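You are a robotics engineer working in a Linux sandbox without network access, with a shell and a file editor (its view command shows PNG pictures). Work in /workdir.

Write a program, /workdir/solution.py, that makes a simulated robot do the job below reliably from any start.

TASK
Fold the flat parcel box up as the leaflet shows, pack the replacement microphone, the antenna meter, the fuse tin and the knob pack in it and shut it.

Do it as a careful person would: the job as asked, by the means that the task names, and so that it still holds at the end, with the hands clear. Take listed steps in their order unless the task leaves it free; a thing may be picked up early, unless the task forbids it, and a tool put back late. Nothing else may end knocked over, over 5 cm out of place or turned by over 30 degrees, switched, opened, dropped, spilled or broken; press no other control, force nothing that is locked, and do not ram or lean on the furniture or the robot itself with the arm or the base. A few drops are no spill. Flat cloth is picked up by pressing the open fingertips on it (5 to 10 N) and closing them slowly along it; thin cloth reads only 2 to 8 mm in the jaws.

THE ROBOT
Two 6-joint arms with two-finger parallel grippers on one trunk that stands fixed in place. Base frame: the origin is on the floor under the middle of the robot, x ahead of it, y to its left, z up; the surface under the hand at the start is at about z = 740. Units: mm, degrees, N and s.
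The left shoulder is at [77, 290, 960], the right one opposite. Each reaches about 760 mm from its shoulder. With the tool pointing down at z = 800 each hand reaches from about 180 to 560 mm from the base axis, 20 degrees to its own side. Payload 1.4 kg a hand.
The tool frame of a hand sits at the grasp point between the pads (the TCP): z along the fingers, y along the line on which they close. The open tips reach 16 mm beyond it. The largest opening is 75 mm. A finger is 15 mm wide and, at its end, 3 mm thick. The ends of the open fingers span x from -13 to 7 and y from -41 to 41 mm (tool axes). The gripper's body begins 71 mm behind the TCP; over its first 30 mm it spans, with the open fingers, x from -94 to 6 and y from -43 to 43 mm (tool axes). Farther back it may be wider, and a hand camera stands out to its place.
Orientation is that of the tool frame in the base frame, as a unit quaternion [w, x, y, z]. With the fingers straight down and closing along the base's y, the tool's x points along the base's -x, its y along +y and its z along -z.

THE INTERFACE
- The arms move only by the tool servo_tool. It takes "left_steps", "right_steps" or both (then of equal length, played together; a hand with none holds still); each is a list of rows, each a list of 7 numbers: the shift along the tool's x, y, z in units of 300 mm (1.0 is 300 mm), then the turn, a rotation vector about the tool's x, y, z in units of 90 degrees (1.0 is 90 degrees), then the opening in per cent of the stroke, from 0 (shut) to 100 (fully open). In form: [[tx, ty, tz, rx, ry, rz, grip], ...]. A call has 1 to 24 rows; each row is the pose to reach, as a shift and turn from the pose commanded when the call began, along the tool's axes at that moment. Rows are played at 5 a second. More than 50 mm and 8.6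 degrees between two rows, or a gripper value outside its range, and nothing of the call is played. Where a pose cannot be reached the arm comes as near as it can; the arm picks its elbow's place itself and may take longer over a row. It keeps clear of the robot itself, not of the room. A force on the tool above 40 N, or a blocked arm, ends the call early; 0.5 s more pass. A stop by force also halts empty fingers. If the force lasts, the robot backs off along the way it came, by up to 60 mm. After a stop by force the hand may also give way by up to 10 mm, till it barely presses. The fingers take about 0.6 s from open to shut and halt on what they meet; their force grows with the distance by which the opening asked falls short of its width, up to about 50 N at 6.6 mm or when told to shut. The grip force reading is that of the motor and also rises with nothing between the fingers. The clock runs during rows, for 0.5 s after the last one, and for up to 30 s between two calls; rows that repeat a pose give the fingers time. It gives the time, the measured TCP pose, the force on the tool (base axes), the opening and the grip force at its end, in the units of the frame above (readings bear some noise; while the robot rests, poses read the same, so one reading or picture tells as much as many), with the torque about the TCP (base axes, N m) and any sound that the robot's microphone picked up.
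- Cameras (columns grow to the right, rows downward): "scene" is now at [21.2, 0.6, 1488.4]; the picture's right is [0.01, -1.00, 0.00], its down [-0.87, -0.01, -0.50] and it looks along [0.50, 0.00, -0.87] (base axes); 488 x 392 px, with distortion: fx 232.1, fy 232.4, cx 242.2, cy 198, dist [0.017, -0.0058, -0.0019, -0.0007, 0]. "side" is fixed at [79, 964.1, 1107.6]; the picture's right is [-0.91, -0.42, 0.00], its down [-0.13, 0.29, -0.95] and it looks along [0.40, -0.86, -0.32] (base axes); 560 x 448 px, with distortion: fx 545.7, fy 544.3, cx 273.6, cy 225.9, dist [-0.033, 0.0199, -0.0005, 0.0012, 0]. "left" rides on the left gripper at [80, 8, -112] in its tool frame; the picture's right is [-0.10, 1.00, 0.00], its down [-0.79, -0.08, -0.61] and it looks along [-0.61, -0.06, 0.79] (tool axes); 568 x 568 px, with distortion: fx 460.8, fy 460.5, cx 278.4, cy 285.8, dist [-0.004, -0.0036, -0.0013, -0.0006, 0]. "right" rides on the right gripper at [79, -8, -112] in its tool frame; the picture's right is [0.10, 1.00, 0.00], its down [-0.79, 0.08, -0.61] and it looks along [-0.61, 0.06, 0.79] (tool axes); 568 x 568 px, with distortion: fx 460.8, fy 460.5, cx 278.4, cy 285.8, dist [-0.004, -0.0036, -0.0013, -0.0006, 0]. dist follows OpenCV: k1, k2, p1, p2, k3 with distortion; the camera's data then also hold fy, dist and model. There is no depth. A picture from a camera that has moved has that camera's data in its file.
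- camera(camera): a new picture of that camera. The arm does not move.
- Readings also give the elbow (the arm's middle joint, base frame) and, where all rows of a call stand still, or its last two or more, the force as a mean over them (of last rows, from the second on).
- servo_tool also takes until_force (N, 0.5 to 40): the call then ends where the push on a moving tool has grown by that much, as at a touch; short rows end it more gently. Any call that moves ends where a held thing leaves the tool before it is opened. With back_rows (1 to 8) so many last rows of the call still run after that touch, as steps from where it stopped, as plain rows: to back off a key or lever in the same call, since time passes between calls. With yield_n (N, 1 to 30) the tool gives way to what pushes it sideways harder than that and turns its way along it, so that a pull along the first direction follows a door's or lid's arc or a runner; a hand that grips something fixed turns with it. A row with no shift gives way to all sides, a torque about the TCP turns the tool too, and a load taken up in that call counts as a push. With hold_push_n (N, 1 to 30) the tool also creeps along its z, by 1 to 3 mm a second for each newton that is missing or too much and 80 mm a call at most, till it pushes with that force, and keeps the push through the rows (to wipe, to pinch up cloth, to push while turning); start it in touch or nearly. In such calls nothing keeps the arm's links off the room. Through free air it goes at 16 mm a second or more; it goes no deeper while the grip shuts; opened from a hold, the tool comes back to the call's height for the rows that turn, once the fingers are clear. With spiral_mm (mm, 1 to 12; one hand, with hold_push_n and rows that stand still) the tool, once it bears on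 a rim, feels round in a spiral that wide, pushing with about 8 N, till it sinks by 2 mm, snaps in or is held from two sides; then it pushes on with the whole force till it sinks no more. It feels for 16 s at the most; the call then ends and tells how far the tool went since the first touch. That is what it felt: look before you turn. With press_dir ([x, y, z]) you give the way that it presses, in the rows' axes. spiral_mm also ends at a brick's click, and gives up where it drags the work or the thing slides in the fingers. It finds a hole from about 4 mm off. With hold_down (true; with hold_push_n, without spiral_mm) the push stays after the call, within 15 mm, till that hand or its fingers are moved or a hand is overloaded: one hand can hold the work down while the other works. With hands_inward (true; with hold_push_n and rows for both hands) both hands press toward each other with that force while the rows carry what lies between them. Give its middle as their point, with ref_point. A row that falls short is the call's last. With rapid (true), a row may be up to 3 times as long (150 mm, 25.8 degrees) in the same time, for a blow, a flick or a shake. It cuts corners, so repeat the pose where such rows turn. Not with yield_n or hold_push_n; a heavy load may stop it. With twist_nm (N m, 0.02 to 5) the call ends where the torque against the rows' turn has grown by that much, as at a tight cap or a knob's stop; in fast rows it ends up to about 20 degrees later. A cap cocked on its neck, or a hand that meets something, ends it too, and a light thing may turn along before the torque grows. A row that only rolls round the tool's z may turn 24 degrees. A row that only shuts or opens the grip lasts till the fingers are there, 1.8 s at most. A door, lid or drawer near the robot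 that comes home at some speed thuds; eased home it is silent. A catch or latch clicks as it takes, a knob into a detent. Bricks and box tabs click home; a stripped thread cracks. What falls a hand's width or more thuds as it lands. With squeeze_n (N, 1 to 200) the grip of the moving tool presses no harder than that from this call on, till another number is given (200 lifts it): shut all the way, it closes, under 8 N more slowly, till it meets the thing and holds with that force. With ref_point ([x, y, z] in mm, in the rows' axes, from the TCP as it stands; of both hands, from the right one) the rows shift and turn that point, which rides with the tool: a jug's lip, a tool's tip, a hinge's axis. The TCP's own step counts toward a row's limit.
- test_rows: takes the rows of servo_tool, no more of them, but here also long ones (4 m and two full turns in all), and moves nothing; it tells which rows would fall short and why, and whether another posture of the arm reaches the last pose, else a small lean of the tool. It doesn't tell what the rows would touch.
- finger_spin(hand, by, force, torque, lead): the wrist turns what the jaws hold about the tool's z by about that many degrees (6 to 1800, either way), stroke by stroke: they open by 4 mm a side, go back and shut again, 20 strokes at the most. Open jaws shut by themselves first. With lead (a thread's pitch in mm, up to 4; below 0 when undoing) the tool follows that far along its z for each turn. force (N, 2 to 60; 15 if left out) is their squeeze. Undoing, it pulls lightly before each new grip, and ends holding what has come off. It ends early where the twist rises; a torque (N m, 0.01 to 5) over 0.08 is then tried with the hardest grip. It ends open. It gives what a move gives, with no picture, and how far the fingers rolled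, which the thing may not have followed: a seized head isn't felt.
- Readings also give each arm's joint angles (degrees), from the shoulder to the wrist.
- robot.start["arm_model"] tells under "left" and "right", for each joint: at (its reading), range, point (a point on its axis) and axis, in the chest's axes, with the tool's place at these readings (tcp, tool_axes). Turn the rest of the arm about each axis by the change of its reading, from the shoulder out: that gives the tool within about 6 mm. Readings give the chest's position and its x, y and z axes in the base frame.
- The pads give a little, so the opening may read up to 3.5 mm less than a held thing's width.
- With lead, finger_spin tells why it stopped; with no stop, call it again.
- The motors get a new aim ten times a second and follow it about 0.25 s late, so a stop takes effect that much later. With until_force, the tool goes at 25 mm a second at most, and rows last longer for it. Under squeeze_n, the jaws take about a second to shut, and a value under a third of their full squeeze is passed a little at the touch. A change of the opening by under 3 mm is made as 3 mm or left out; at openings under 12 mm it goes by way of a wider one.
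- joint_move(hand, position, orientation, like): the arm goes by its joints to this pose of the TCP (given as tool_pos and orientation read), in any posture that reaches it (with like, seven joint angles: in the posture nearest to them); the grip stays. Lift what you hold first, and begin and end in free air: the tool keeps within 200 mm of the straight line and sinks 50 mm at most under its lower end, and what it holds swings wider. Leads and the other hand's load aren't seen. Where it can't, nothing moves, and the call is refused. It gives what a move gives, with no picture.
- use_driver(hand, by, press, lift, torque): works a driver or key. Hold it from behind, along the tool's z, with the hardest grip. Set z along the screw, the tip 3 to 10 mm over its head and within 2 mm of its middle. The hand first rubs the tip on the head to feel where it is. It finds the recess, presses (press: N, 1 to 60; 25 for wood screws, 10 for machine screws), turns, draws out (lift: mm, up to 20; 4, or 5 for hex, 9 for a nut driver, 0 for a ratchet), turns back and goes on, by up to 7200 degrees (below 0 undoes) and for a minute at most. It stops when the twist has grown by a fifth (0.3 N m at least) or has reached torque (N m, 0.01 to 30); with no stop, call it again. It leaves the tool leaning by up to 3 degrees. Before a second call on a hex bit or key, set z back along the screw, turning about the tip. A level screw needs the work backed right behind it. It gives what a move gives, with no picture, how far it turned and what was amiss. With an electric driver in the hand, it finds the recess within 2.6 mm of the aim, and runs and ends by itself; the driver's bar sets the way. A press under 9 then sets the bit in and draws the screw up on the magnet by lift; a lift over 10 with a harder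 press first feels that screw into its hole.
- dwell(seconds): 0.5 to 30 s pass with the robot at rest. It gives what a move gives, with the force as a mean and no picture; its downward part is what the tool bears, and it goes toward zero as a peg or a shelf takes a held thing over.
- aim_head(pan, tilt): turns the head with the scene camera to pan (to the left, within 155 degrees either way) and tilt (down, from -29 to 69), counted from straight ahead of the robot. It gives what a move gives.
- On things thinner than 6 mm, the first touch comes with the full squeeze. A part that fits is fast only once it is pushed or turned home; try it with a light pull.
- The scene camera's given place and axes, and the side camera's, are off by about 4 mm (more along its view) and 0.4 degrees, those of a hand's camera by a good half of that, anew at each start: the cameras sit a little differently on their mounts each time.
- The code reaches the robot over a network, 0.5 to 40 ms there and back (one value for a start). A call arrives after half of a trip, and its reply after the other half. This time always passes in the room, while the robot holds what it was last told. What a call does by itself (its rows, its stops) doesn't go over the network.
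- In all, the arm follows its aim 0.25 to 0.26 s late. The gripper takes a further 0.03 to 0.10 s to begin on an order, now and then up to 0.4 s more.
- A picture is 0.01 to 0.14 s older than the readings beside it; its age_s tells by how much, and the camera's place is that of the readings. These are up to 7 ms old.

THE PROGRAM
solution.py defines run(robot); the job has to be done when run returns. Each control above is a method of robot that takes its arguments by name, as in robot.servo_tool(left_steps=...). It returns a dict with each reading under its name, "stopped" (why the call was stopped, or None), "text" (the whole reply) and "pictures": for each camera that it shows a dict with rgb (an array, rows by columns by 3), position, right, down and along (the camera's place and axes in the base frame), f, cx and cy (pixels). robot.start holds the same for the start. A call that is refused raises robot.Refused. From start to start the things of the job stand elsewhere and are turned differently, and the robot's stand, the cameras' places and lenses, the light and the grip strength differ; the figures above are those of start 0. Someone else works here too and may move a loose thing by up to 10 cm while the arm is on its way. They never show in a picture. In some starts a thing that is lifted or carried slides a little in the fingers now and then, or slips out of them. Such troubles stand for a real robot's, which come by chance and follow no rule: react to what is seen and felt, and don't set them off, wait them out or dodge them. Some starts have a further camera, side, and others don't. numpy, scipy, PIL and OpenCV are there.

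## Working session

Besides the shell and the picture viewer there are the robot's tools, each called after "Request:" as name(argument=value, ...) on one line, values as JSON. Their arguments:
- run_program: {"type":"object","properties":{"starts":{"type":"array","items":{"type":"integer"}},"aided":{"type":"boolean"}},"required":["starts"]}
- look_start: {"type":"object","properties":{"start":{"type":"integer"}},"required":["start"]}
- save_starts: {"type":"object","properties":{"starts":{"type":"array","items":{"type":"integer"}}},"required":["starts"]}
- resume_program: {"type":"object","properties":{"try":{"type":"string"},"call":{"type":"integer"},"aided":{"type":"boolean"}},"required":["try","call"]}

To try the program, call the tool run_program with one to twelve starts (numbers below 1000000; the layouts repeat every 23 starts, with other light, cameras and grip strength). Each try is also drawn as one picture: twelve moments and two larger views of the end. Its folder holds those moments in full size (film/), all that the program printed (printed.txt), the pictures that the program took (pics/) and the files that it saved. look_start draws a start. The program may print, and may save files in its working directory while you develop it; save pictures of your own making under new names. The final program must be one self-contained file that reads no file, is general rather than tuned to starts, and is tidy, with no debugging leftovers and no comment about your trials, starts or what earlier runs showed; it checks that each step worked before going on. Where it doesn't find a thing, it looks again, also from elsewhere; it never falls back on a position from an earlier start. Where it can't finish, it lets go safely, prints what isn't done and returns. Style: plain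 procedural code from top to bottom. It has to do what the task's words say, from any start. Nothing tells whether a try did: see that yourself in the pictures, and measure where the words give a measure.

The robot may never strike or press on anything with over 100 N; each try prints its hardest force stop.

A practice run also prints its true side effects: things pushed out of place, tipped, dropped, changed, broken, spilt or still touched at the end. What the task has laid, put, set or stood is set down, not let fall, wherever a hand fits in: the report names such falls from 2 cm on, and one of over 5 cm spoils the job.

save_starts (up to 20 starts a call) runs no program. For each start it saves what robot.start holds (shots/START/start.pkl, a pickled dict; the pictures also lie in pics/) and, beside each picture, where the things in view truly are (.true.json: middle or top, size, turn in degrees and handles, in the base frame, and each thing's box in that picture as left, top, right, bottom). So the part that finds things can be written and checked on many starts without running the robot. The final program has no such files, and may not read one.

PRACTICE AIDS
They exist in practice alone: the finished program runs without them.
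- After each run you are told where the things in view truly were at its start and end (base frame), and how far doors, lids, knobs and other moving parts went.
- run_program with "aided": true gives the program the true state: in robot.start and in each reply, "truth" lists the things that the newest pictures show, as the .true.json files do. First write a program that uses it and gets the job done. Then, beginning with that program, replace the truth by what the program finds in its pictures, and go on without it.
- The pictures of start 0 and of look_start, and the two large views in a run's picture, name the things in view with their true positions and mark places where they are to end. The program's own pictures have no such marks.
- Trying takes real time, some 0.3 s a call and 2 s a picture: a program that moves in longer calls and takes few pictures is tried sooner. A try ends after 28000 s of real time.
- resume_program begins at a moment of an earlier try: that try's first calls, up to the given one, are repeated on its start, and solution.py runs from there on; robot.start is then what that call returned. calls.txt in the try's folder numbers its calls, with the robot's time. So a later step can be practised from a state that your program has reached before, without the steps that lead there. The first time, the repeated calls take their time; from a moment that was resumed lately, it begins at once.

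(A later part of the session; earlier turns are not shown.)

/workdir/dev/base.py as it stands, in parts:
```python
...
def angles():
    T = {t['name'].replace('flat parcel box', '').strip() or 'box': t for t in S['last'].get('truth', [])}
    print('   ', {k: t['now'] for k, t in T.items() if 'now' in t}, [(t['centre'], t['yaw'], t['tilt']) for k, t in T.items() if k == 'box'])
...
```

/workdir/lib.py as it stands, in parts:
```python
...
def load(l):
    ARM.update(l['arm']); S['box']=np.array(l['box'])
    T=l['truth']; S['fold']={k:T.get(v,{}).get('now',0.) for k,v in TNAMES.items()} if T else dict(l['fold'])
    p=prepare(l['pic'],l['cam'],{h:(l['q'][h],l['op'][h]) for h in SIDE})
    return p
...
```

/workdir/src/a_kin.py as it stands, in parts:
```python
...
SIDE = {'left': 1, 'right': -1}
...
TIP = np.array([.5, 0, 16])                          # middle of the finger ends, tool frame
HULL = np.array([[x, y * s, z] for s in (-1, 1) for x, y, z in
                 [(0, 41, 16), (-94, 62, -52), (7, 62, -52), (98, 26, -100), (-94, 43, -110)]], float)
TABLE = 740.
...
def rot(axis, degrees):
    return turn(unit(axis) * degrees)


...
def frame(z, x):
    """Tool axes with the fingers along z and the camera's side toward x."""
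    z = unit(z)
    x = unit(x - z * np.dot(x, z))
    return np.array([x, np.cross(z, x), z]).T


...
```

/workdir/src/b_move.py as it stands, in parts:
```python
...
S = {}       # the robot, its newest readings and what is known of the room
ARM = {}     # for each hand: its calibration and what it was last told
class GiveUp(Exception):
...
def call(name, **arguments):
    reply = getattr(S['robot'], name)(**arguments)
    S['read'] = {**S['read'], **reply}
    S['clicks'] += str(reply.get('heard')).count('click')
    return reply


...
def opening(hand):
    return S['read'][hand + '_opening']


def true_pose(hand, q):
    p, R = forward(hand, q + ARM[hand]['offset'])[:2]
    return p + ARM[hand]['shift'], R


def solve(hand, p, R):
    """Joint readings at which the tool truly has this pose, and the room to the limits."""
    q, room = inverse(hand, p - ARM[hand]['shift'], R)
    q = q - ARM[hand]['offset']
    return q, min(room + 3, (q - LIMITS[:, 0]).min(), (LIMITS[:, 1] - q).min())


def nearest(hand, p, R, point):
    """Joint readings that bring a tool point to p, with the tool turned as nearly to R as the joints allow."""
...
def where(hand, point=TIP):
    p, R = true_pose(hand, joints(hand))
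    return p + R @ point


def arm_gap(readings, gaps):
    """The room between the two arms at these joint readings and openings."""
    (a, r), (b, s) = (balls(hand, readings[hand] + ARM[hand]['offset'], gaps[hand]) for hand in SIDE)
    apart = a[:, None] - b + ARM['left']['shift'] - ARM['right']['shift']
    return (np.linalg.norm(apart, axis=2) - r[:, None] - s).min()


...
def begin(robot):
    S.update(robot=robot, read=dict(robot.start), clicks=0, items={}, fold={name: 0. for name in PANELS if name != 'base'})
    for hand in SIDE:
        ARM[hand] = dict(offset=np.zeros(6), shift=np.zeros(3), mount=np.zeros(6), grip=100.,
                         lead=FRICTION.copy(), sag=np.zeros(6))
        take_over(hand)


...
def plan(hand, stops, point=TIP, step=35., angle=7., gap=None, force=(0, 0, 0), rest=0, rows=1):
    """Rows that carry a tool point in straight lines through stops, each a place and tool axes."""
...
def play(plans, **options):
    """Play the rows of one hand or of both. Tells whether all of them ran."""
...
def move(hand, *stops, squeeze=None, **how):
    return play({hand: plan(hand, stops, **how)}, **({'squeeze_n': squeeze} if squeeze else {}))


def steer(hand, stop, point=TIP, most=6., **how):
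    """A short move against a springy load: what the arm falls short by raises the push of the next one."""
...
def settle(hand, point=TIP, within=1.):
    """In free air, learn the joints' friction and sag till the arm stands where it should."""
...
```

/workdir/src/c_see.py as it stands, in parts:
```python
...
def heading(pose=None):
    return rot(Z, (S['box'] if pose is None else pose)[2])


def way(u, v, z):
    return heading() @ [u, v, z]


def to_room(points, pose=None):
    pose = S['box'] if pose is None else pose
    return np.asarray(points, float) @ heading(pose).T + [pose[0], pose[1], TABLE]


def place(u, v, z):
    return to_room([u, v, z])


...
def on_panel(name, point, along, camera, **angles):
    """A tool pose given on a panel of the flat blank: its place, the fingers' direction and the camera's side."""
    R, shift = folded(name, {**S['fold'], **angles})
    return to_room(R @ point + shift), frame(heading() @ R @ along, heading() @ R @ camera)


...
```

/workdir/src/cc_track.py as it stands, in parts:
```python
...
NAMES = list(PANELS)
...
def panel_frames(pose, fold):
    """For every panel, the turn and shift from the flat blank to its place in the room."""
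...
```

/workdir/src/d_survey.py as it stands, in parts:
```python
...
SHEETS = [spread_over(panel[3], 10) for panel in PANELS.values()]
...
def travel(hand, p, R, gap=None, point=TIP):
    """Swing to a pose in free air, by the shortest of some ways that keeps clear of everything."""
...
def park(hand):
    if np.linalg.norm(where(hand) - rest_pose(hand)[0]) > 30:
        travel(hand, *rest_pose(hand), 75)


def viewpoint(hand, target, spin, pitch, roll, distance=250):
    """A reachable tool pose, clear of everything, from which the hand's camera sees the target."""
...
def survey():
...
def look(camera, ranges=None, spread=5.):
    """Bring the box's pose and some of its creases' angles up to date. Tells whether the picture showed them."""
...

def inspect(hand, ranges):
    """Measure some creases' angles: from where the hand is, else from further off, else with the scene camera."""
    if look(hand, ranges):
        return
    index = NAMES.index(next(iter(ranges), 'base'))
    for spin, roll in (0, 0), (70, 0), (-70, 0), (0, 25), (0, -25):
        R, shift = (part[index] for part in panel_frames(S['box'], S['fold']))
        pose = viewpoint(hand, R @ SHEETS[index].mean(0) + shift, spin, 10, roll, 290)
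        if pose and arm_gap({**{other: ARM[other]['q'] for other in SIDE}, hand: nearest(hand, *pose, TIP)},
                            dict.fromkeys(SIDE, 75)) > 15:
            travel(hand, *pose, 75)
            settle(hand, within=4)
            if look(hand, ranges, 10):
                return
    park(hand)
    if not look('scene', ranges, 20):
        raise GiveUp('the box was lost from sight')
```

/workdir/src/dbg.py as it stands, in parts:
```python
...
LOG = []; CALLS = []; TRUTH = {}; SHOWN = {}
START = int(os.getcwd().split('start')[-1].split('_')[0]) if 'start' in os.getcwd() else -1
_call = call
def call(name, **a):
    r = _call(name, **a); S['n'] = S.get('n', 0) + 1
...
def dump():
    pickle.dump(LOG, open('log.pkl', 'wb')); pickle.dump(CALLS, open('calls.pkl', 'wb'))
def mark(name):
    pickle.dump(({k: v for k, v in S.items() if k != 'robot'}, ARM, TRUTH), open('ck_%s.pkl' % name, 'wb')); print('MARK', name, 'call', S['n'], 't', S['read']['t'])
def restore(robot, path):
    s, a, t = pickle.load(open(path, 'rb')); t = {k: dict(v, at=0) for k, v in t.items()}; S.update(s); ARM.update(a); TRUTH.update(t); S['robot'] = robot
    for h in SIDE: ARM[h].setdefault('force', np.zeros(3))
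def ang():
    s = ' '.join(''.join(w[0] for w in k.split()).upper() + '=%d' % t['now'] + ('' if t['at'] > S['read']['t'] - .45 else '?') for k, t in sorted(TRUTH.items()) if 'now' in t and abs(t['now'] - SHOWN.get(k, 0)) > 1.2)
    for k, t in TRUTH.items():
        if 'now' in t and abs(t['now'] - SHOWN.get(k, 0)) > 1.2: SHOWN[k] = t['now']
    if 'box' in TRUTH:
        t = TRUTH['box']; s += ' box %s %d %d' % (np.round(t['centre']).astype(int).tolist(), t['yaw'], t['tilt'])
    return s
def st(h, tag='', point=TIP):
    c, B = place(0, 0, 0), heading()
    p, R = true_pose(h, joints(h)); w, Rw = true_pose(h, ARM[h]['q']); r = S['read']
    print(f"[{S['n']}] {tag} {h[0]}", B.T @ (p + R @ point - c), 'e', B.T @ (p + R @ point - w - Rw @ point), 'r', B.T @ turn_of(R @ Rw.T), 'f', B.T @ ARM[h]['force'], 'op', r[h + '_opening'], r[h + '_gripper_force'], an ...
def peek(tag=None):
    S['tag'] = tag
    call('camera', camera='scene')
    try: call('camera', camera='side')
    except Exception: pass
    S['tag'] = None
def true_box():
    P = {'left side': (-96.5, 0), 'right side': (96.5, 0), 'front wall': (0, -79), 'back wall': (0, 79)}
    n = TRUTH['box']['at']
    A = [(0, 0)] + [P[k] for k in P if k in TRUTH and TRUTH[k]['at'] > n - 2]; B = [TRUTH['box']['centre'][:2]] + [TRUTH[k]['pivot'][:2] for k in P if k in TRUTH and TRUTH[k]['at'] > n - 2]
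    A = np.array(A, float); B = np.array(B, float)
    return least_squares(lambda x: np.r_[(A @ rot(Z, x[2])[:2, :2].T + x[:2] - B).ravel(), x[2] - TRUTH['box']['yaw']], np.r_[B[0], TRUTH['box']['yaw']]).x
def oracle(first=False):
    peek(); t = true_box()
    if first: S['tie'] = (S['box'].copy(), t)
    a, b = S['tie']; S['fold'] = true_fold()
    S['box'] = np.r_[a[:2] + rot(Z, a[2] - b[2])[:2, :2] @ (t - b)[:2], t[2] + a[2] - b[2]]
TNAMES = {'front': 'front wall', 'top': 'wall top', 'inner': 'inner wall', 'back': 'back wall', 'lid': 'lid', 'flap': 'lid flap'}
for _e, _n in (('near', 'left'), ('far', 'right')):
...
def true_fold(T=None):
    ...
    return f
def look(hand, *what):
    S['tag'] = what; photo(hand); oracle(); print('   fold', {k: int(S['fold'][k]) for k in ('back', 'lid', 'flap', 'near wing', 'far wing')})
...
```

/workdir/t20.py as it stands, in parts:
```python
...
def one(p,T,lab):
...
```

```bash
cd /workdir && git mv src/dd_items.py src/de_items.py 2>/dev/null; mv src/dd_items.py src/g_items.py
python - <<'EOF'
s=open('src/d_survey.py').read()
i=s.index('def inspect(')
s=s[:i]+'''def inspect(hand, ranges):
    """Measure the box and some of its creases, from elsewhere if need be. Tells whether the hand stayed put."""
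    if look(hand, ranges):
        return True
    index = NAMES.index(next(iter(ranges), 'base'))
    for spin, roll in (0, 0), (70, 0), (-70, 0), (0, 25), (0, -25):
        R, shift = (part[index] for part in panel_frames(S['box'], S['fold']))
        pose = viewpoint(hand, R @ SHEETS[index].mean(0) + shift, spin, 10, roll, 290)
        if pose and arm_gap({**{other: ARM[other]['q'] for other in SIDE}, hand: nearest(hand, *pose, TIP)},
                            dict.fromkeys(SIDE, 75)) > 15:
            travel(hand, *pose, 75)
            settle(hand, within=4)
            if look(hand, ranges, 10):
                return False
    park(hand)
    if not look('scene', ranges, 20):
        raise GiveUp('the box was lost from sight')
    return False


def approach(hand, pose, back, gap, ranges):
    """Bring a hand to some way behind a pose on the box, and look from there where that pose truly is."""
    sure = False
    for _ in range(4):
        p, R = pose()
        travel(hand, p - back * R[:, 2], R, gap)
        settle(hand, within=3)
        if sure:
            break
        sure = not inspect(hand, ranges)
        if not sure and np.linalg.norm(pose()[0] - p) < 12:
            break
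    return pose()
'''
open('src/d_survey.py','w').write(s)
EOF
cat > src/e_fold.py <<'EOF'


# ---------------------------------------------------------------- working the card

def room_at(hand, p, R, point=TIP):
    """Degrees left at the joints, or millimetres between the hand and the robot's stand, at a pose."""
    at = p - R @ point
    hull = HULL @ R.T + at
    return min(solve(hand, at, R)[1], np.maximum(hull[:, 0] - 173, hull[:, 2] - 903).min())


def fingertip(R, toward, gap):
    """The tool point at the end of that finger which lies toward a direction."""
    return TIP + np.sign(R[:, 1] @ toward) * Y * gap / 2


def tilted(camera, toward=X, degrees=0.):
    """Tool axes with the camera on one side and the hand leaning over toward a level direction."""
    return rot(np.cross(Z, toward), degrees) @ frame(-Z, camera)


def springs_to(angle):
    """The angle at which a crease comes to rest after it was held at this one."""
    return .62 * angle - 6


def about(name, by):
    return {name: (S['fold'][name] - by, S['fold'][name] + by)}


def let_go(hand, gap=36, back=50):
    """Open the fingers and draw them off along their length."""
    if ARM[hand]['force'].any():
        move(hand, (where(hand), None), rows=3)
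    move(hand, (None, None), gap=gap, rest=1)
    p, R = true_pose(hand, ARM[hand]['q'])
    stops = [(p + R @ (TIP - d * Z), R) for d in range(5, back + 1, 5)]
    move(hand, (None, None), *[stop for stop in stops if room_at(hand, *stop) > -4][-1:], step=15)
    settle(hand, within=4)


def grab(hand, pose, gap, ranges, width=2.8, squeeze=22, back=55):
    """Take a wall or a panel by its faces."""
    for _ in range(3):
        p, R = approach(hand, pose, back, gap, ranges)
        move(hand, (p - (back - 12) * R[:, 2], R), (p, R), step=12)
        settle(hand, within=2)
        st(hand, 'around')
        if np.linalg.norm(where(hand) - p) < 9:
            move(hand, (None, None), gap=0, squeeze=squeeze, rest=4)
            st(hand, 'gripped')
            if abs(opening(hand) - width) < 1.6:
                return
        let_go(hand, gap, back)
    raise GiveUp('the card could not be taken')


def touch_down(hand, p, press, point=TIP):
    """Lower a tool point slowly onto a surface at about p and press on it. Gives the place where it rests."""
    move(hand, (p + 5 * Z, None), point=point, step=3)
    move(hand, (p - 3 * Z, None), point=point, step=1.5, force=(0, 0, -press / 3))
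    p = np.r_[p[:2], where(hand, point)[2]]
    move(hand, (p, None), point=point, force=(0, 0, -press), rows=5)
    return p


def hold_down(hand, pose, press=20):
    """Pin the card to the table with the shut fingers."""
    p, R = pose()
    travel(hand, p + 45 * Z, R, 0)
    settle(hand, within=3)
    look(hand)
    p, R = pose()
    move(hand, (p + 14 * Z, R), step=15)
    settle(hand, within=2)
    touch_down(hand, p + 3 * Z, press)
    st(hand, 'hold')


def lift_off(hand):
    move(hand, (where(hand), None), rows=3)
    move(hand, (where(hand) + 40 * Z, None), step=15)


def pinch_up(name, spot, out, camera, length, enough, goal=44, back=0, squeeze=8, press=12, inset=5, slide=2):
    """Raise a flat panel: one fingertip presses beside its crease, the other takes its edge, and the hand rolls."""
    hand = 'left'
    rolled = lambda roll: rot(np.cross(way(*out), Z), roll) @ tilted(way(*camera), way(*camera), back)
    inner = lambda gap: fingertip(rolled(0), -way(*out), gap)
    above = lambda: (place(*spot) + (37.5 - inset) * way(*out), rolled(-2.5))
    for _ in range(8):
        approach(hand, above, 62, 75, {name: (-4, min(75, S['fold'][name] + 32))})
        now = S['fold'][name]
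        if enough():
            return
        width = length * np.cos(np.radians(now)) + 1.5 * np.sin(np.radians(now))
        gap = min(75., width + 13)
        foot = place(*spot) - inset * way(*out) + 3 * Z
        move(hand, (foot + (now + 18) * Z, rolled(-2.5)), (foot + 10 * Z, None), point=inner(gap), gap=gap, step=15)
        settle(hand, inner(gap))
        foot = touch_down(hand, foot, press, inner(gap)) + slide * way(*out)
        st(hand, 'press', inner(gap))
        hold = dict(force=(0, 0, -press))
        rows = []
        for gap in np.linspace(gap, width + inset - 3, max(2, int((gap - width - inset + 3) / 3.2) + 1))[1:]:
            rows += plan(hand, [(foot, None)], point=inner(gap), gap=gap, rows=2, **hold)
        play({hand: rows}, squeeze_n=200)
        move(hand, (None, None), point=inner(gap), gap=0, squeeze=squeeze, rest=2, **hold)
        gap = opening(hand)
        st(hand, 'sq', inner(gap))
        if gap > width - 12:
            most = max(roll for roll in range(goal + 1) if roll == 0 or room_at(hand, foot, rolled(roll), inner(gap)) > 1)
            move(hand, (foot, rolled(most)), point=inner(gap), angle=2.5, rest=10, **hold)
            st(hand, 'roll %d' % most, inner(opening(hand)))
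            move(hand, (foot, rolled(max(0, springs_to(most) - .38 * now))), point=inner(opening(hand)), angle=5, **hold)
            S['fold'][name] = max(now, springs_to(now + most) - 4)
        move(hand, (foot + 3 * Z, None), point=inner(75), gap=75, rest=2)
        foot = foot - 3 * way(*out)
        move(hand, (foot + 8 * Z, rolled(0)), (foot + 60 * Z, None), point=inner(75))
    raise GiveUp('the %s could not be raised' % name)


# ---------------------------------------------------------------- the side walls and their ears

ENDS = {-1: 'near', 1: 'far'}
SIDE_GRIPS = [(w, v) for w in (-1, 1) for v in (20, 0, -20, 40, -40)]      # the camera's side, the place on the wall


def side_pose(e, grip, angle, up=22., pose=None):
    """The tool's pose with its fingers along a side wall that stands at this angle."""
    a, B = np.radians(angle), heading(pose)
    return (to_room([e * (96.5 + up * np.cos(a)), grip[1], 1.5 + up * np.sin(a)], pose),
            tilted(grip[0] * B[:, 1], e * B[:, 0], 90 - angle))


def pinch_room(e, grip):
    stops = [side_pose(e, grip, 87, 0), side_pose(e, grip, 90, 60), side_pose(e, grip, 125, 0)]
    return min(room_at('left', p + 32 * R[:, 1] * np.sign(R[:, 1] @ way(e, 0, 0)), R) for p, R in stops)


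def pinch_side(e, enough):
    w, v = max(SIDE_GRIPS, key=lambda grip: min(pinch_room(e, grip), 8))
    pinch_up(ENDS[e] + ' side', (96.5 * e, v, 0), (e, 0, 0), (0, w, 0), 61, enough)


def slide_blank():
    """Raise one side wall far enough to take it, and slide the blank by it to where both hands reach it."""
    hand = 'left'
    e = -1 if max(pinch_room(-1, grip) for grip in SIDE_GRIPS) > 2 else 1
    name = ENDS[e] + ' side'

    def lean(grip):
        return max([0] + [a for a in range(0, 24, 2) if all(
            room_at(hand, p + 22 * way(e, 0, 0), R) > 2 for p, R in (side_pose(e, grip, 90 - a, up) for up in (22, 70)))])

    def path(grip, up=30.):
        return [side_pose(e, grip, 90 - lean(grip) * (1 - share), up, S['box'] + (S['work'] - S['box']) * share)
                for share in np.linspace(0, 1, 7)]

    def beside():
        p, R = side_pose(e, grip, 90 - lean(grip))
        slant = np.radians(max(0, 90 - lean(grip) - S['fold'][name]))
        return p + 43 * np.sin(slant) * way(e, 0, 0), R

    for _ in range(4):
        if (np.abs(S['box'] - S['work']) < [9, 14, 4]).all():
            return
        grip = max(SIDE_GRIPS, key=lambda grip: min(8, *(room_at(hand, *stop) for stop in path(grip)[1:])) + lean(grip) / 4)
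        pinch_side(e, lambda: S['fold'][name] > max(25, min(38, 46 - lean(grip))))
        grab(hand, beside, 56, about(name, 12), squeeze=25, back=48)
        up = np.clip((where(hand)[2] - TABLE - 1.5) / np.cos(np.radians(lean(grip))), 20, 40)
        S['box'] = S['box'] + np.r_[(where(hand) - path(grip, up)[0][0])[:2], 0]
        move(hand, *path(grip, up), step=10, angle=2.5)
        S['box'] = S['work'].copy()
        settle(hand, within=2)
        st(hand, 'carried')
        move(hand, (side_pose(e, grip, 90, up)[0] + 8 * way(e, 0, 0), None), gap=75, rows=4, rest=1)
        S['fold'][name] = 46
        let_go(hand, 75)
        inspect(hand, {name: (25, 70)})
    raise GiveUp('the blank could not be brought within reach')


def sweep_side(e, most, v=20):
    """With the blank held down, draw a side wall up and over with the pad of the outer finger."""
    hand, name = 'left', ENDS[e] + ' side'
    axes = lambda: tilted(way(0, -1, 0), way(0, 1, 0), 12)
    pad = fingertip(axes(), way(e, 0, 0), 75)

    def tip(angle, wide=0.):
        c, s = np.cos(np.radians(angle)), np.sin(np.radians(angle))
        drop = np.clip(61 * np.sin(np.radians(S['fold'][name])) - 4, 0, 18)
        if angle < 90:
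            return place(e * (96.5 + 61 * c + 1.5 * s + wide), v, max(4., 61 * s - drop)), axes()
        return place(e * (96.5 + (61 - drop) * c + 1.5 * s + wide), v, (61 - drop) * s - 1.5 * c + 1.5), axes()

    def normal(angle):
        slope = np.radians(max(angle, 90))
        return way(-e * np.sin(slope), 0, np.cos(slope))

    approach(hand, lambda: (tip(S['fold'][name], 9)[0] + axes() @ (TIP - pad), axes()), 52, 75, about(name, 14))
    now = S['fold'][name]
    move(hand, (tip(now, 9)[0] - 35 * axes()[:, 2], axes()), tip(now, 9), point=pad, step=15)
    settle(hand, pad, 2)
    st(hand, 'behind', pad)
    rows = plan(hand, [tip(now)], pad, step=3, force=3.5 * normal(now), rest=2)
    for angle in np.arange(most, now, -5)[::-1]:
        rows += plan(hand, [tip(angle)], pad, force=3.3 * normal(angle))
    play({hand: rows})
    for force in np.arange(4.5, 12, 1.2):
        u, _, z = heading().T @ (where(hand, pad) - place(96.5 * e, v, 1.5))
        if np.degrees(np.arctan2(z, e * u)) > most - 3.5:
            break
        move(hand, (None, None), point=pad, force=force * normal(most), rest=1)
    call('dwell', seconds=6)
    st(hand, 'waited %.1f' % force, pad)
    move(hand, *[tip(angle) for angle in np.linspace(most, 80, 11)[1:]], tip(80, 8), point=pad)
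    move(hand, (tip(80, 8)[0] + 50 * Z, None), point=pad)
    settle(hand, within=4)
    S['fold'][name] = springs_to(most)
    inspect(hand, {name: (now - 10, 105)})


def pin_pose(u, v, azimuth, lean):
    toward = rot(Z, azimuth) @ way(0, -1, 0)
    return place(u, v, 0), tilted(toward, toward, lean)


def fold_sides():
    slide_blank()
    for e in ENDS:
        if S['fold'][ENDS[e] + ' side'] < 15:
            pinch_side(e, lambda: S['fold'][ENDS[e] + ' side'] >= 15)
    park('left')
    hold_down('right', lambda: pin_pose(0, -112, 0, 36))
    for e in (1, -1):
        for most in (150, 153, 156, None):
            if S['fold'][ENDS[e] + ' side'] > 80:
                break
            if most is None:
                raise GiveUp('a side wall does not stay up')
            sweep_side(e, most)


def ear_pose(e, w, angle, side=87, up=44, out=38):
    """The tool's pose with an ear between its fingers."""
    s, a = np.radians([side, angle])
    crease = way(e * np.cos(s), 0, np.sin(s))
    along = way(0, w, 0) * np.cos(a) + way(-e * np.sin(s), 0, np.cos(s)) * np.sin(a)
    return place(e * 96.5, w * 75.8, 1.5) + up * crease + out * along, frame(-crease, e * along)


def fold_ear(e, w):
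    hand, name = 'left', '%s %s ear' % (ENDS[e], 'front' if w < 0 else 'back')
    pose = lambda: (ear_pose(e, w, S['fold'][name], S['fold'][ENDS[e] + ' side'])[0], ear_pose(e, w, S['fold'][name])[1])
    for most in (152, 156, 158):
        grab(hand, pose, 44, about(name, 25), squeeze=20, back=50)
        move(hand, *[ear_pose(e, w, angle) for angle in np.linspace(S['fold'][name], most, 22)])
        call('dwell', seconds=4)
        st(hand, 'waited')
        S['fold'][name] = springs_to(most)
        move(hand, *[ear_pose(e, w, angle) for angle in np.linspace(most, S['fold'][name], 9)[1:]])
        let_go(hand, 30)
        inspect(hand, {name: (20, 120)})
        if S['fold'][name] > 76:
            return
    raise GiveUp('the %s does not stay in' % name)


def fold_ears():
    for ears, pin in ([(-1, -1)], (80, -197, 20, 37)), ([(1, -1), (-1, 1), (1, 1)], (-60, -192, -30, 36)):
        park('left')
        lift_off('right')
        hold_down('right', lambda: pin_pose(*pin))
        for e, w in ears:
            fold_ear(e, w)
    lift_off('right')
    park('right')


# ---------------------------------------------------------------- the double front wall

def front_pose(v, z, lean, u=-10):
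    return place(u, v, z), rot(way(0, 1, 0), -15) @ tilted(way(-1, 0, 0), way(0, -1, 0), lean)


def roll_front():
    """Lift the front wall by the inner wall's edge, roll the inner wall over it and squeeze the two together."""
    hand, inward = 'right', way(0, 1, 0)
    inner = lambda gap: fingertip(front_pose(0, 0, 0)[1], inward, gap)
    approach(hand, lambda: front_pose(-219, 9, 28), 55, 0, {})
    move(hand, front_pose(-219, 9, 28), step=12)
    settle(hand, within=1.5)
    floor = touch_down(hand, front_pose(-219, 0, 28)[0], 6)[2] - TABLE
    st(hand, 'floor')
    move(hand, front_pose(-218, floor + 3, 28), rows=3)
    move(hand, front_pose(-214, floor + 2, 28), step=3)
    move(hand, front_pose(-205, floor + 2, 28), step=3, force=2 * inward, rest=1)
    st(hand, 'touch')
    for v, z in (-202, 6), (-198, 14), (-192, 28), (-178, 50):
        move(hand, front_pose(v, z + floor, 28), step=3, force=way(0, 1.8, .3))
    for v, z in (-150, 76), (-118, 93), (-85, 100), (-65, 100):
        steer(hand, front_pose(v, z, 28), step=6)
    st(hand, 'up')
    for angle, d, lean, gap in ((46, 40, 28, 0), (46, 40, 28, 22), (46, 40, 28, 44), (50, 40, 28, 66), (62, 40, 28, 66),
                                (75, 42, 26, 66), (90, 44, 24, 62), (105, 45, 20, 56), (120, 46, 15, 51),
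                                (135, 48, 10, 44), (150, 51, 5, 36), (158, 54, 2, 30)):
        a, b = np.radians([min(angle - 10, 90), angle])
        v = -79 + 6.5 * np.sin(a) + d * np.sin(b) - 1.5 * np.cos(b)
        z = 62.7 + 6.5 * np.cos(a) + d * np.cos(b) + 1.5 * np.sin(b)
        steer(hand, front_pose(v, z, lean), point=inner(gap), gap=gap, step=5, angle=3, squeeze=200)
    st(hand, 'straddle', inner(gap))
    for lean in (0, 6, 12, -4, 14):
        move(hand, front_pose(-72, 11, lean), gap=0, step=5, angle=2, rest=5)
        st(hand, 'squeezed')
        if opening(hand) < 13:
            break
    shut = abs(opening(hand) - 9) < 2.5
    move(hand, front_pose(-75, 14, 0), gap=34, rows=3, rest=2)
    move(hand, front_pose(-78, 70, 6), front_pose(-85, 100, 12))
    return shut


def fold_front():
    if S['fold']['front'] < 10:
        pinch_up('inner', (-22, -140.2, 0), (0, -1, 0), (-1, 0, 0), 65.3, lambda: S['fold']['inner'] > 5,
                 goal=40, back=12, inset=4, slide=0, press=18, squeeze=6)
    hold_down('left', lambda: (place(0, 35, 0), tilted(way(0, 1, 0), way(0, 1, 0), 30)))
    clicks = S['clicks']
    for _ in range(3):
        if roll_front():
            break
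        inspect('right', {'front': (-3, 95), 'inner': (-3, 150)})
    else:
        raise GiveUp('the front wall could not be folded')
    S['fold'].update(front=90, top=81, inner=99)
    lift_off('left')
    park('left')
    for u, press in (-10, 14), (-50, 18), (45, 18), (0, 26), (None, None):
        if S['clicks'] >= clicks + 2:
            break
        if u is None:
            raise GiveUp('the tabs of the front wall did not click home')
        p, R = approach('right', lambda: front_pose(-75.8, 65, 0, u), 35, 3, {})
        move('right', (p + 12 * Z, R), step=12)
        settle('right')
        touch_down('right', p, press)
        call('dwell', seconds=2)
        st('right', 'seated')
        lift_off('right')
EOF
cat > src/f_lid.py <<'EOF'


# ---------------------------------------------------------------- the lid

STATIONS = {'lid': (402, 77, 8), 'wings': (405, 70, 27), 'flap': (405, 110, -3), 'shut': (400, 75, 5)}
LID_GRIP = ([-15, 319, 0], [.34, -.94, 0], -X)      # on the flat blank: the place, the fingers' way, the camera's side
FLAP_GRIP = ([-22, 319, 0], [.5, -.866, 0], -X)


def wall_pose():
    return front_pose(-75.8, 42, 0)


def carry_box(station):
    """Slide the box by its front wall to a station and press it onto the table there."""
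    hand = 'right'
    park('left')
    if ARM[hand]['force'].any():
        move(hand, (where(hand), None), rows=3)
    else:
        grab(hand, wall_pose, 45, {}, 9, 40)
    before, stops = S['box'].copy(), []
    slip = where(hand) - wall_pose()[0]
    for share in np.linspace(0, 1, 9)[1:]:
        S['box'] = before + (STATIONS[station] - before) * share
        p, R = wall_pose()
        stops.append((p + slip, R))
    move(hand, *stops, step=12, angle=3)
    settle(hand, within=2)
    move(hand, (None, None), force=(0, 0, -12), rows=5)
    st(hand, 'carried')


def lid_ranges(*names):
    return {key: span for name in ('back', 'lid') + names for key, span in about(name, 16).items()}


def take(name, grip, gap, ranges, **angles):
    grab('left', lambda: on_panel(name, *grip, **angles), gap, ranges, back=60)
    S['fold'].update(angles)


def bend(name, grip, angles, force=(0, 0, 0)):
    """Move the panel in the left hand's fingers so that the creases come to these angles."""
    start = {key: S['fold'][key] for key in angles}
    count = int(max(abs(angles[key] - start[key]) for key in angles) / 5) + 1
    stops = [on_panel(name, *grip, **{key: start[key] + (angles[key] - start[key]) * i / count for key in angles})
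             for i in range(1, count + 1)]
    move('left', *stops, step=14, force=force)
    S['fold'].update(angles)


def raise_lid():
    """Lift the lid by its flap, crease the back wall and then the lid."""
    hand = 'left'
    pinch_up('flap', (-10, 288.3, 0), (0, 1, 0), (-1, 0, 0), 53, lambda: S['fold']['flap'] > 17, back=12)
    take('flap', LID_GRIP, 46, about('flap', 12), flap=46)
    bend('flap', LID_GRIP, dict(back=20, flap=35, lid=3))
    for back, lid, flap in (45, 6, 22), (70, 9, 10), (90, 14, 0):
        bend('flap', LID_GRIP, dict(back=back, flap=flap, lid=lid), 2 * rot(way(1, 0, 0), back) @ way(0, 1, 0))
    move(hand, (None, None), force=way(0, -1.2, 2), rest=2)
    call('dwell', seconds=4)
    st(hand, 'back set')
    ARM[hand]['force'] = way(0, -.5, -6)
    for back, lid, flap in (82, 22, 3), (76, 27, 6), (66, 36, 8), (56, 46, 10), (48, 54, 10), (44, 58, 10), (44, 58, 10):
        S['fold'].update(back=back, lid=lid, flap=flap)
        steer(hand, on_panel('flap', *LID_GRIP), most=14, step=5, rows=3)
        st(hand, 'lid')
    call('dwell', seconds=4)
    bend('flap', LID_GRIP, dict(back=45, lid=28, flap=15))
    let_go(hand)
    inspect(hand, {'back': (5, 70), 'lid': (0, 60), 'flap': (-10, 50)})
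    if S['fold']['back'] < 22 or S['fold']['lid'] < 10:
        raise GiveUp('the lid does not stay up')


def fold_wing(e):
    hand, name = 'left', ENDS[e] + ' wing'
    grip = ([e * 133, 247, 0], -Y, -e * X)
    for most in (156, 160, 163):
        now = int(S['fold'][name])
        first = max(range(now, now + 40, 2), key=lambda a: min(4, room_at(hand, *on_panel(name, *grip, **{name: a}))))
        take(name, grip, 66 if now < 40 else 44, lid_ranges(), **{name: first})
        for back, lid, angle in (50, 24, max(80, first)), (55, 26, 130), (58, 28, most):
            bend(name, grip, {'back': back, 'lid': lid, name: angle})
        call('dwell', seconds=4)
        st(hand, 'wing')
        bend(name, grip, {'back': 45, 'lid': 22, name: springs_to(most)})
        let_go(hand)
        inspect(hand, {name: (0, 115), **lid_ranges()})
        if S['fold'][name] > 82:
            return
    raise GiveUp('the %s does not stay in' % name)


def fold_flap():
    hand = 'left'
    for _ in range(3):
        take('flap', FLAP_GRIP, 66, {**lid_ranges(), **about('flap', 25)})
        bend('flap', FLAP_GRIP, dict(back=20, flap=max(50, S['fold']['flap']), lid=24))
        bend('flap', FLAP_GRIP, dict(back=13, flap=104, lid=24), way(0, 3, 1))
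        call('dwell', seconds=4)
        st(hand, 'flap')
        bend('flap', FLAP_GRIP, dict(back=30, lid=30, flap=58))
        let_go(hand)
        inspect(hand, {**lid_ranges(), 'flap': (0, 80)})
        if S['fold']['flap'] > 40:
            return
    raise GiveUp('the flap does not stay in')


def fold_lid():
    carry_box('lid')
    raise_lid()
    carry_box('wings')
    for e in ENDS:
        fold_wing(e)
    carry_box('flap')
    fold_flap()
    carry_box('shut')
    let_go('right', 36, 60)


def lid_pose(back, lid, s, aside=0.):
    """The left hand's pose with its shut fingertips on the outside of the lid, s from its crease."""
    p = on_panel('lid', [0, 140.2 + s, -3.5 - aside], -Y, -X, back=back, lid=lid)[0]
    lean = np.interp(back + lid, (50, 100, 180), (70, 45, 35))
    return p, rot(way(0, 1, 0), -28) @ tilted(way(-1, 0, 0), way(0, 1, 0), lean)


def flap_pose(lid, flap, aside=0.):
    """The right hand's pose with the side of its shut fingers at the flap's edge."""
    edge = on_panel('flap', [0, 341.3, 0], -Y, -X, back=90, lid=lid, flap=flap)[0]
    return edge + way(0, -5 - aside, -12), front_pose(0, 0, 6)[1]


def shut_lid():
    """The left hand brings the lid over while the right one steadies the box and then tucks the flap in."""
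    hand = 'left'
    move('right', approach('right', lambda: front_pose(-92, 50, 40, 0), 40, 0, {}), step=10)
    settle('right', within=2)
    move('right', front_pose(-82.5, 50, 40, 0), step=3)
    st('right', 'stop')
    behind = lambda: lid_pose(S['fold']['back'], S['fold']['lid'], 25, 8)
    p, R = behind()
    travel(hand, p - 45 * R[:, 2], R, 0)
    move(hand, behind(), step=10)
    settle(hand, within=2)
    back, lid = S['fold']['back'], S['fold']['lid']
    for share in np.linspace(0, 1, 6):
        steer(hand, lid_pose(back + (90 - back) * share, lid + 9 * share, 25), step=8)
    st(hand, 'raise')
    for angle, s in zip(np.linspace(lid + 9, 58, 6), (28, 40, 55, 70, 85, 95)):
        steer(hand, lid_pose(90, angle, s), step=6)
    st(hand, 'lid')
    S['fold'].update(back=90, lid=58)
    move('right', front_pose(-125, 60, 40, 0), flap_pose(58, S['fold']['flap'], 35), step=12)
    settle('right', within=3)
    look('right', {**about('lid', 12), **about('flap', 20)}, 3)
    flap = S['fold']['flap']
    move('right', flap_pose(58, flap, 8), step=12)
    for angle in np.linspace(flap, 106, 7):
        steer('right', flap_pose(58, angle), step=4)
    st('right', 'flap')
    for lid in 62, 66, 70, 74:
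        steer(hand, lid_pose(90, lid, 95), step=4)
        steer('right', front_pose(-66, 77, 6, 0), step=4)
    st(hand, 'in')
    S['fold'].update(lid=74, flap=99)
    move('right', front_pose(-120, 82, 15, 0), step=8)
    look('right', {**about('lid', 14), 'flap': (30, 115)}, 3)
    for lid in 80, 85, 88, 90, 90:
        steer(hand, lid_pose(90, lid, 100), most=12, step=4)
        st(hand, 'down')
    call('dwell', seconds=4)
    S['fold'].update(lid=90, flap=90)
    lift_off(hand)
    park('right')
    inspect(hand, {'lid': (60, 100)})
    st(hand, 'shut')
    if S['fold']['lid'] < 84:
        raise GiveUp('the lid does not stay shut')
EOF
cat > src/z_run.py <<'EOF'


# ---------------------------------------------------------------- the job

def get_ready():
    survey()
    foot = np.interp([60, 300], S['leaflet'][:, 1], S['leaflet'][:, 0]).min()
    S.update(work=np.array([np.clip(foot - 175, 374, 385), 175, 0.]), packed=set())


def withdraw():
    """Set down whatever is held, open the fingers and take the hands away."""
    for hand in SIDE:
        try:
            if where(hand)[2] < TABLE + 130 or opening(hand) < 12:
                let_go(hand, min(75, opening(hand) + 25))
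            park(hand)
        except (GiveUp, S['robot'].Refused) as reason:
            print('The %s hand could not be taken away: %s.' % (hand, reason))


STEPS = [(get_ready, 'finding the box'), (clear_table, 'making room'), (fold_sides, 'folding the sides'),
         (fold_ears, 'folding the ears'), (fold_front, 'folding the front wall'), (fold_lid, 'folding the lid'),
         (pack, 'packing'), (shut_lid, 'shutting the box')]


def run(robot):
    begin(robot)
    for index, (step, title) in enumerate(STEPS):
        try:
            step()
        except (GiveUp, robot.Refused) as reason:
            print('Stopped because %s. Not done: %s.' % (reason, ', '.join(title for _, title in STEPS[index:])))
            break
    withdraw()
EOF
python - <<'EOF'
s=open('src/dbg.py').read()
s=s[:s.index('def oracle(')]+s[s.index('TNAMES = {'):s.index('def look(hand')]
s=s.replace("_call = call\n","""import builtins, glob, traceback
def print(*a, **k):
    with open('log.txt', 'a') as f: builtins.print(*a, file=f)
_call = call
""")
s+='''
def short(k): return ''.join(w[0] for w in k.split()).upper() if ' ' in k else k
def seen(camera, fit, ranges):
    if LOG: LOG[-1].update(ranges=dict(ranges), items=dict(S['items']))
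    if not fit: return print('   look', S['n'], camera, 'NO FIT', ranges)
    s = '   look %d %s moved %s share %.2f n %d' % (S['n'], camera, fit['pose'] - S['box'], fit['share'], fit['count'])
    if 'box' in TRUTH:
        s += ' err %s' % (fit['pose'] - true_box()); t = true_fold()
    for k in ranges:
        s += ' %s %.0f%s u%.1f s%.1f' % (short(k), fit['fold'][k], '/%.0f' % t[k] if 'box' in TRUTH else '', fit['unsure'][k], fit['shares'][k])
    print(s)
TITEMS = {'microphone': 'replacement microphone'}
def true_item(name):
    t = TRUTH.get(TITEMS.get(name, name))
    return None if t is None else np.r_[t['centre'][:2], t['yaw'] + 90]
def sighted(name, best, found, score):
    t = true_item(best)
    if LOG: LOG[-1].update(item=name, items=dict(S['items']))
    print('   sight', S['n'], name, '' if best == name else 'IS ' + best, found, 'score %.2f' % score, '' if t is None else 'err %s' % np.r_[(found - t)[:2], (found[2] - t[2] + 90) % 180 - 90])
def run(robot):
    begin(robot); first = 0; S['n'] = 0; note = 'DONE'
    if robot.start['t'] > 1:
        for path in sorted(glob.glob('/workdir/runs/*_start%d/ck_*.pkl' % START))[::-1]:
            s = pickle.load(open(path, 'rb'))[0]
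            if abs(s['read']['t'] - robot.start['t']) < .35 and 'next' in s:
                restore(robot, path); first = [f.__name__ for f, _ in STEPS].index(S['next']); print('resumed', path); break
        else: raise Exception('no checkpoint')
    try:
        for step, title in STEPS[first:]:
            S['next'] = step.__name__
            if S['n']: mark(step.__name__)
            if step.__name__ == globals().get('UNTIL'): note = 'UNTIL'; break
            step()
    except Exception as e:
        note = 'FAILED in %s: %r' % (S['next'], e); print(traceback.format_exc())
        try: peek('fail')
        except Exception: pass
    try:
        if note == 'DONE': withdraw(); peek('end')
    except Exception: print(traceback.format_exc())
    SHOWN.clear(); print(note, ang()); builtins.print(note, 't', S['read']['t'], 'calls', S['n'])
    dump()
'''
open('src/dbg.py','w').write(s)
EOF
cat > mk.sh <<'EOF'
#!/bin/bash
cd /workdir; cat src/a_kin.py src/b_move.py src/c_see.py src/cc_track.py src/cd_things.py $(ls src/[d-z]_*.py) src/dbg.py "$@" > solution.py; python -m py_compile solution.py
EOF
./mk.sh; python -m pyflakes solution.py 2>&1 | head; cat t18.py | head -30; python -c "
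import json;d=json.load(open('/workdir/shots/7/pics/000_scene.true.json')) if 0 else 0
import glob;print(glob.glob('/workdir/shots/7/*')+glob.glob('/workdir/shots/7/pics/*'))"; cat t20.py
```

```text
python3.13: No module named pyflakes
from lib import *
def start_pic(i,cam='scene'):
    s=pickle.load(open(f'shots/{i}/start.pkl','rb'))
    class R: start=s
    begin(R)
    p=prepare(s['pictures'][cam],cam,{h:(joints(h),opening(h)) for h in SIDE})
    T={t['name']:t for t in json.load(open(f'shots/{i}/pics/000_{cam}.true.json'))['things']}
    return p,T
if __name__=='__main__':
    ims=[]
    xs,ys=np.arange(950,100,-3.5),np.arange(900,-480,-3.5)
    for i in range(23):
        p,T=start_pic(i)
        im=overhead(p,p['rgb'],xs,ys).copy(); im=np.clip(im*(110/np.median(im)),0,255).astype(np.uint8)
        for x in range(200,900,100): cv2.line(im,(0,int((950-x)/3.5)),(6,int((950-x)/3.5)),(0,255,0))
        for x in range(200,900,100): cv2.circle(im,(int((900+450)/3.5),int((950-x)/3.5)),1,(0,255,0))
        ims.append(im)
    sheet(ims,5,labels=[str(i) for i in range(23)])
['/workdir/shots/7/start.pkl', '/workdir/shots/7/pics', '/workdir/shots/7/pics/000_scene.png', '/workdir/shots/7/pics/000_left.json', '/workdir/shots/7/pics/000_left.png', '/workdir/shots/7/pics/000_side.true.json', '/workdir/shots/7/pics/000_scene.json', '/workdir/shots/7/pics/000_scene.true.json', '/workdir/shots/7/pics/000_right.true.json', '/workdir/shots/7/pics/000_right.png', '/workdir/shots/7/pics/000_left.true.json', '/workdir/shots/7/pics/000_side.json', '/workdir/shots/7/pics/000_right.json', '/workdir/shots/7/pics/000_side.png']
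from t18 import *
from ds import dataset
TN={'replacement microphone':'microphone','antenna meter':'antenna meter','fuse tin':'fuse tin','knob pack':'knob pack'}
ims=[];labs=[]
def one(p,T,lab):
    b=T['flat parcel box']; S['box']=np.r_[b['centre'][:2],b['yaw']]; S['fold']={k:0. for k in PANELS}
    t=time.time(); S['table']=find_table(p); S['leaflet']=find_leaflet(p); F=spot_items(p,list(ITEMS))
    out=[]
    for k,n in TN.items():
        pose,sc=F[n]
        if k in T: d=pose[:2]-T[k]['centre'][:2]; out.append('%s %.2f %d,%d %d'%(n[:3],sc,*d,(pose[2]-T[k]['yaw'])%180-90))
        else: out.append('%s %.2f hid'%(n[:3],sc))
    print(lab,np.round(S['table']),None if S['leaflet'] is None else S['leaflet'].round().ravel(),' | '.join(out),'%.1f'%(time.time()-t))
    im=cv2.resize(p['rgb'],None,fx=2,fy=2); pr=lambda x:np.round(project(p,x)*2+.5).astype(np.int32)
    near,right=S['table']; cv2.polylines(im,[pr(np.array([[near,500,740],[near,right,740],[760,right,740.]]))],False,(0,255,0))
    if S['leaflet'] is not None:
        for q in pr(leaflet_points())[::3]: cv2.circle(im,tuple(q.tolist()),1,(255,0,0),-1)
    for n,(pose,sc) in F.items(): cv2.polylines(im,[pr(corners_of(n,pose)[4:])],True,(0,255,255))
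    c=pr(np.array([520.,50,740])); ims.append(cv2.getRectSubPix(im,(480,400),(float(c[0]),float(c[1])-20))); labs.append(lab)
if __name__=='__main__':
  seen=set()
  for l in dataset(['015']):
    k=l['id'].split('/')[0]
    if k in seen or l['cam']!='scene': continue
    seen.add(k); l['box']=[0,0,0]; p=load(l); _,T=start_pic(int(k[4:])); p=load(l); one(p,T,k)
  for i in (3,8,13,15,17,18,20,21,2,4,5,9,10,16): one(*start_pic(i),str(i))
  sheet(ims[:12],4,labels=labs)
```

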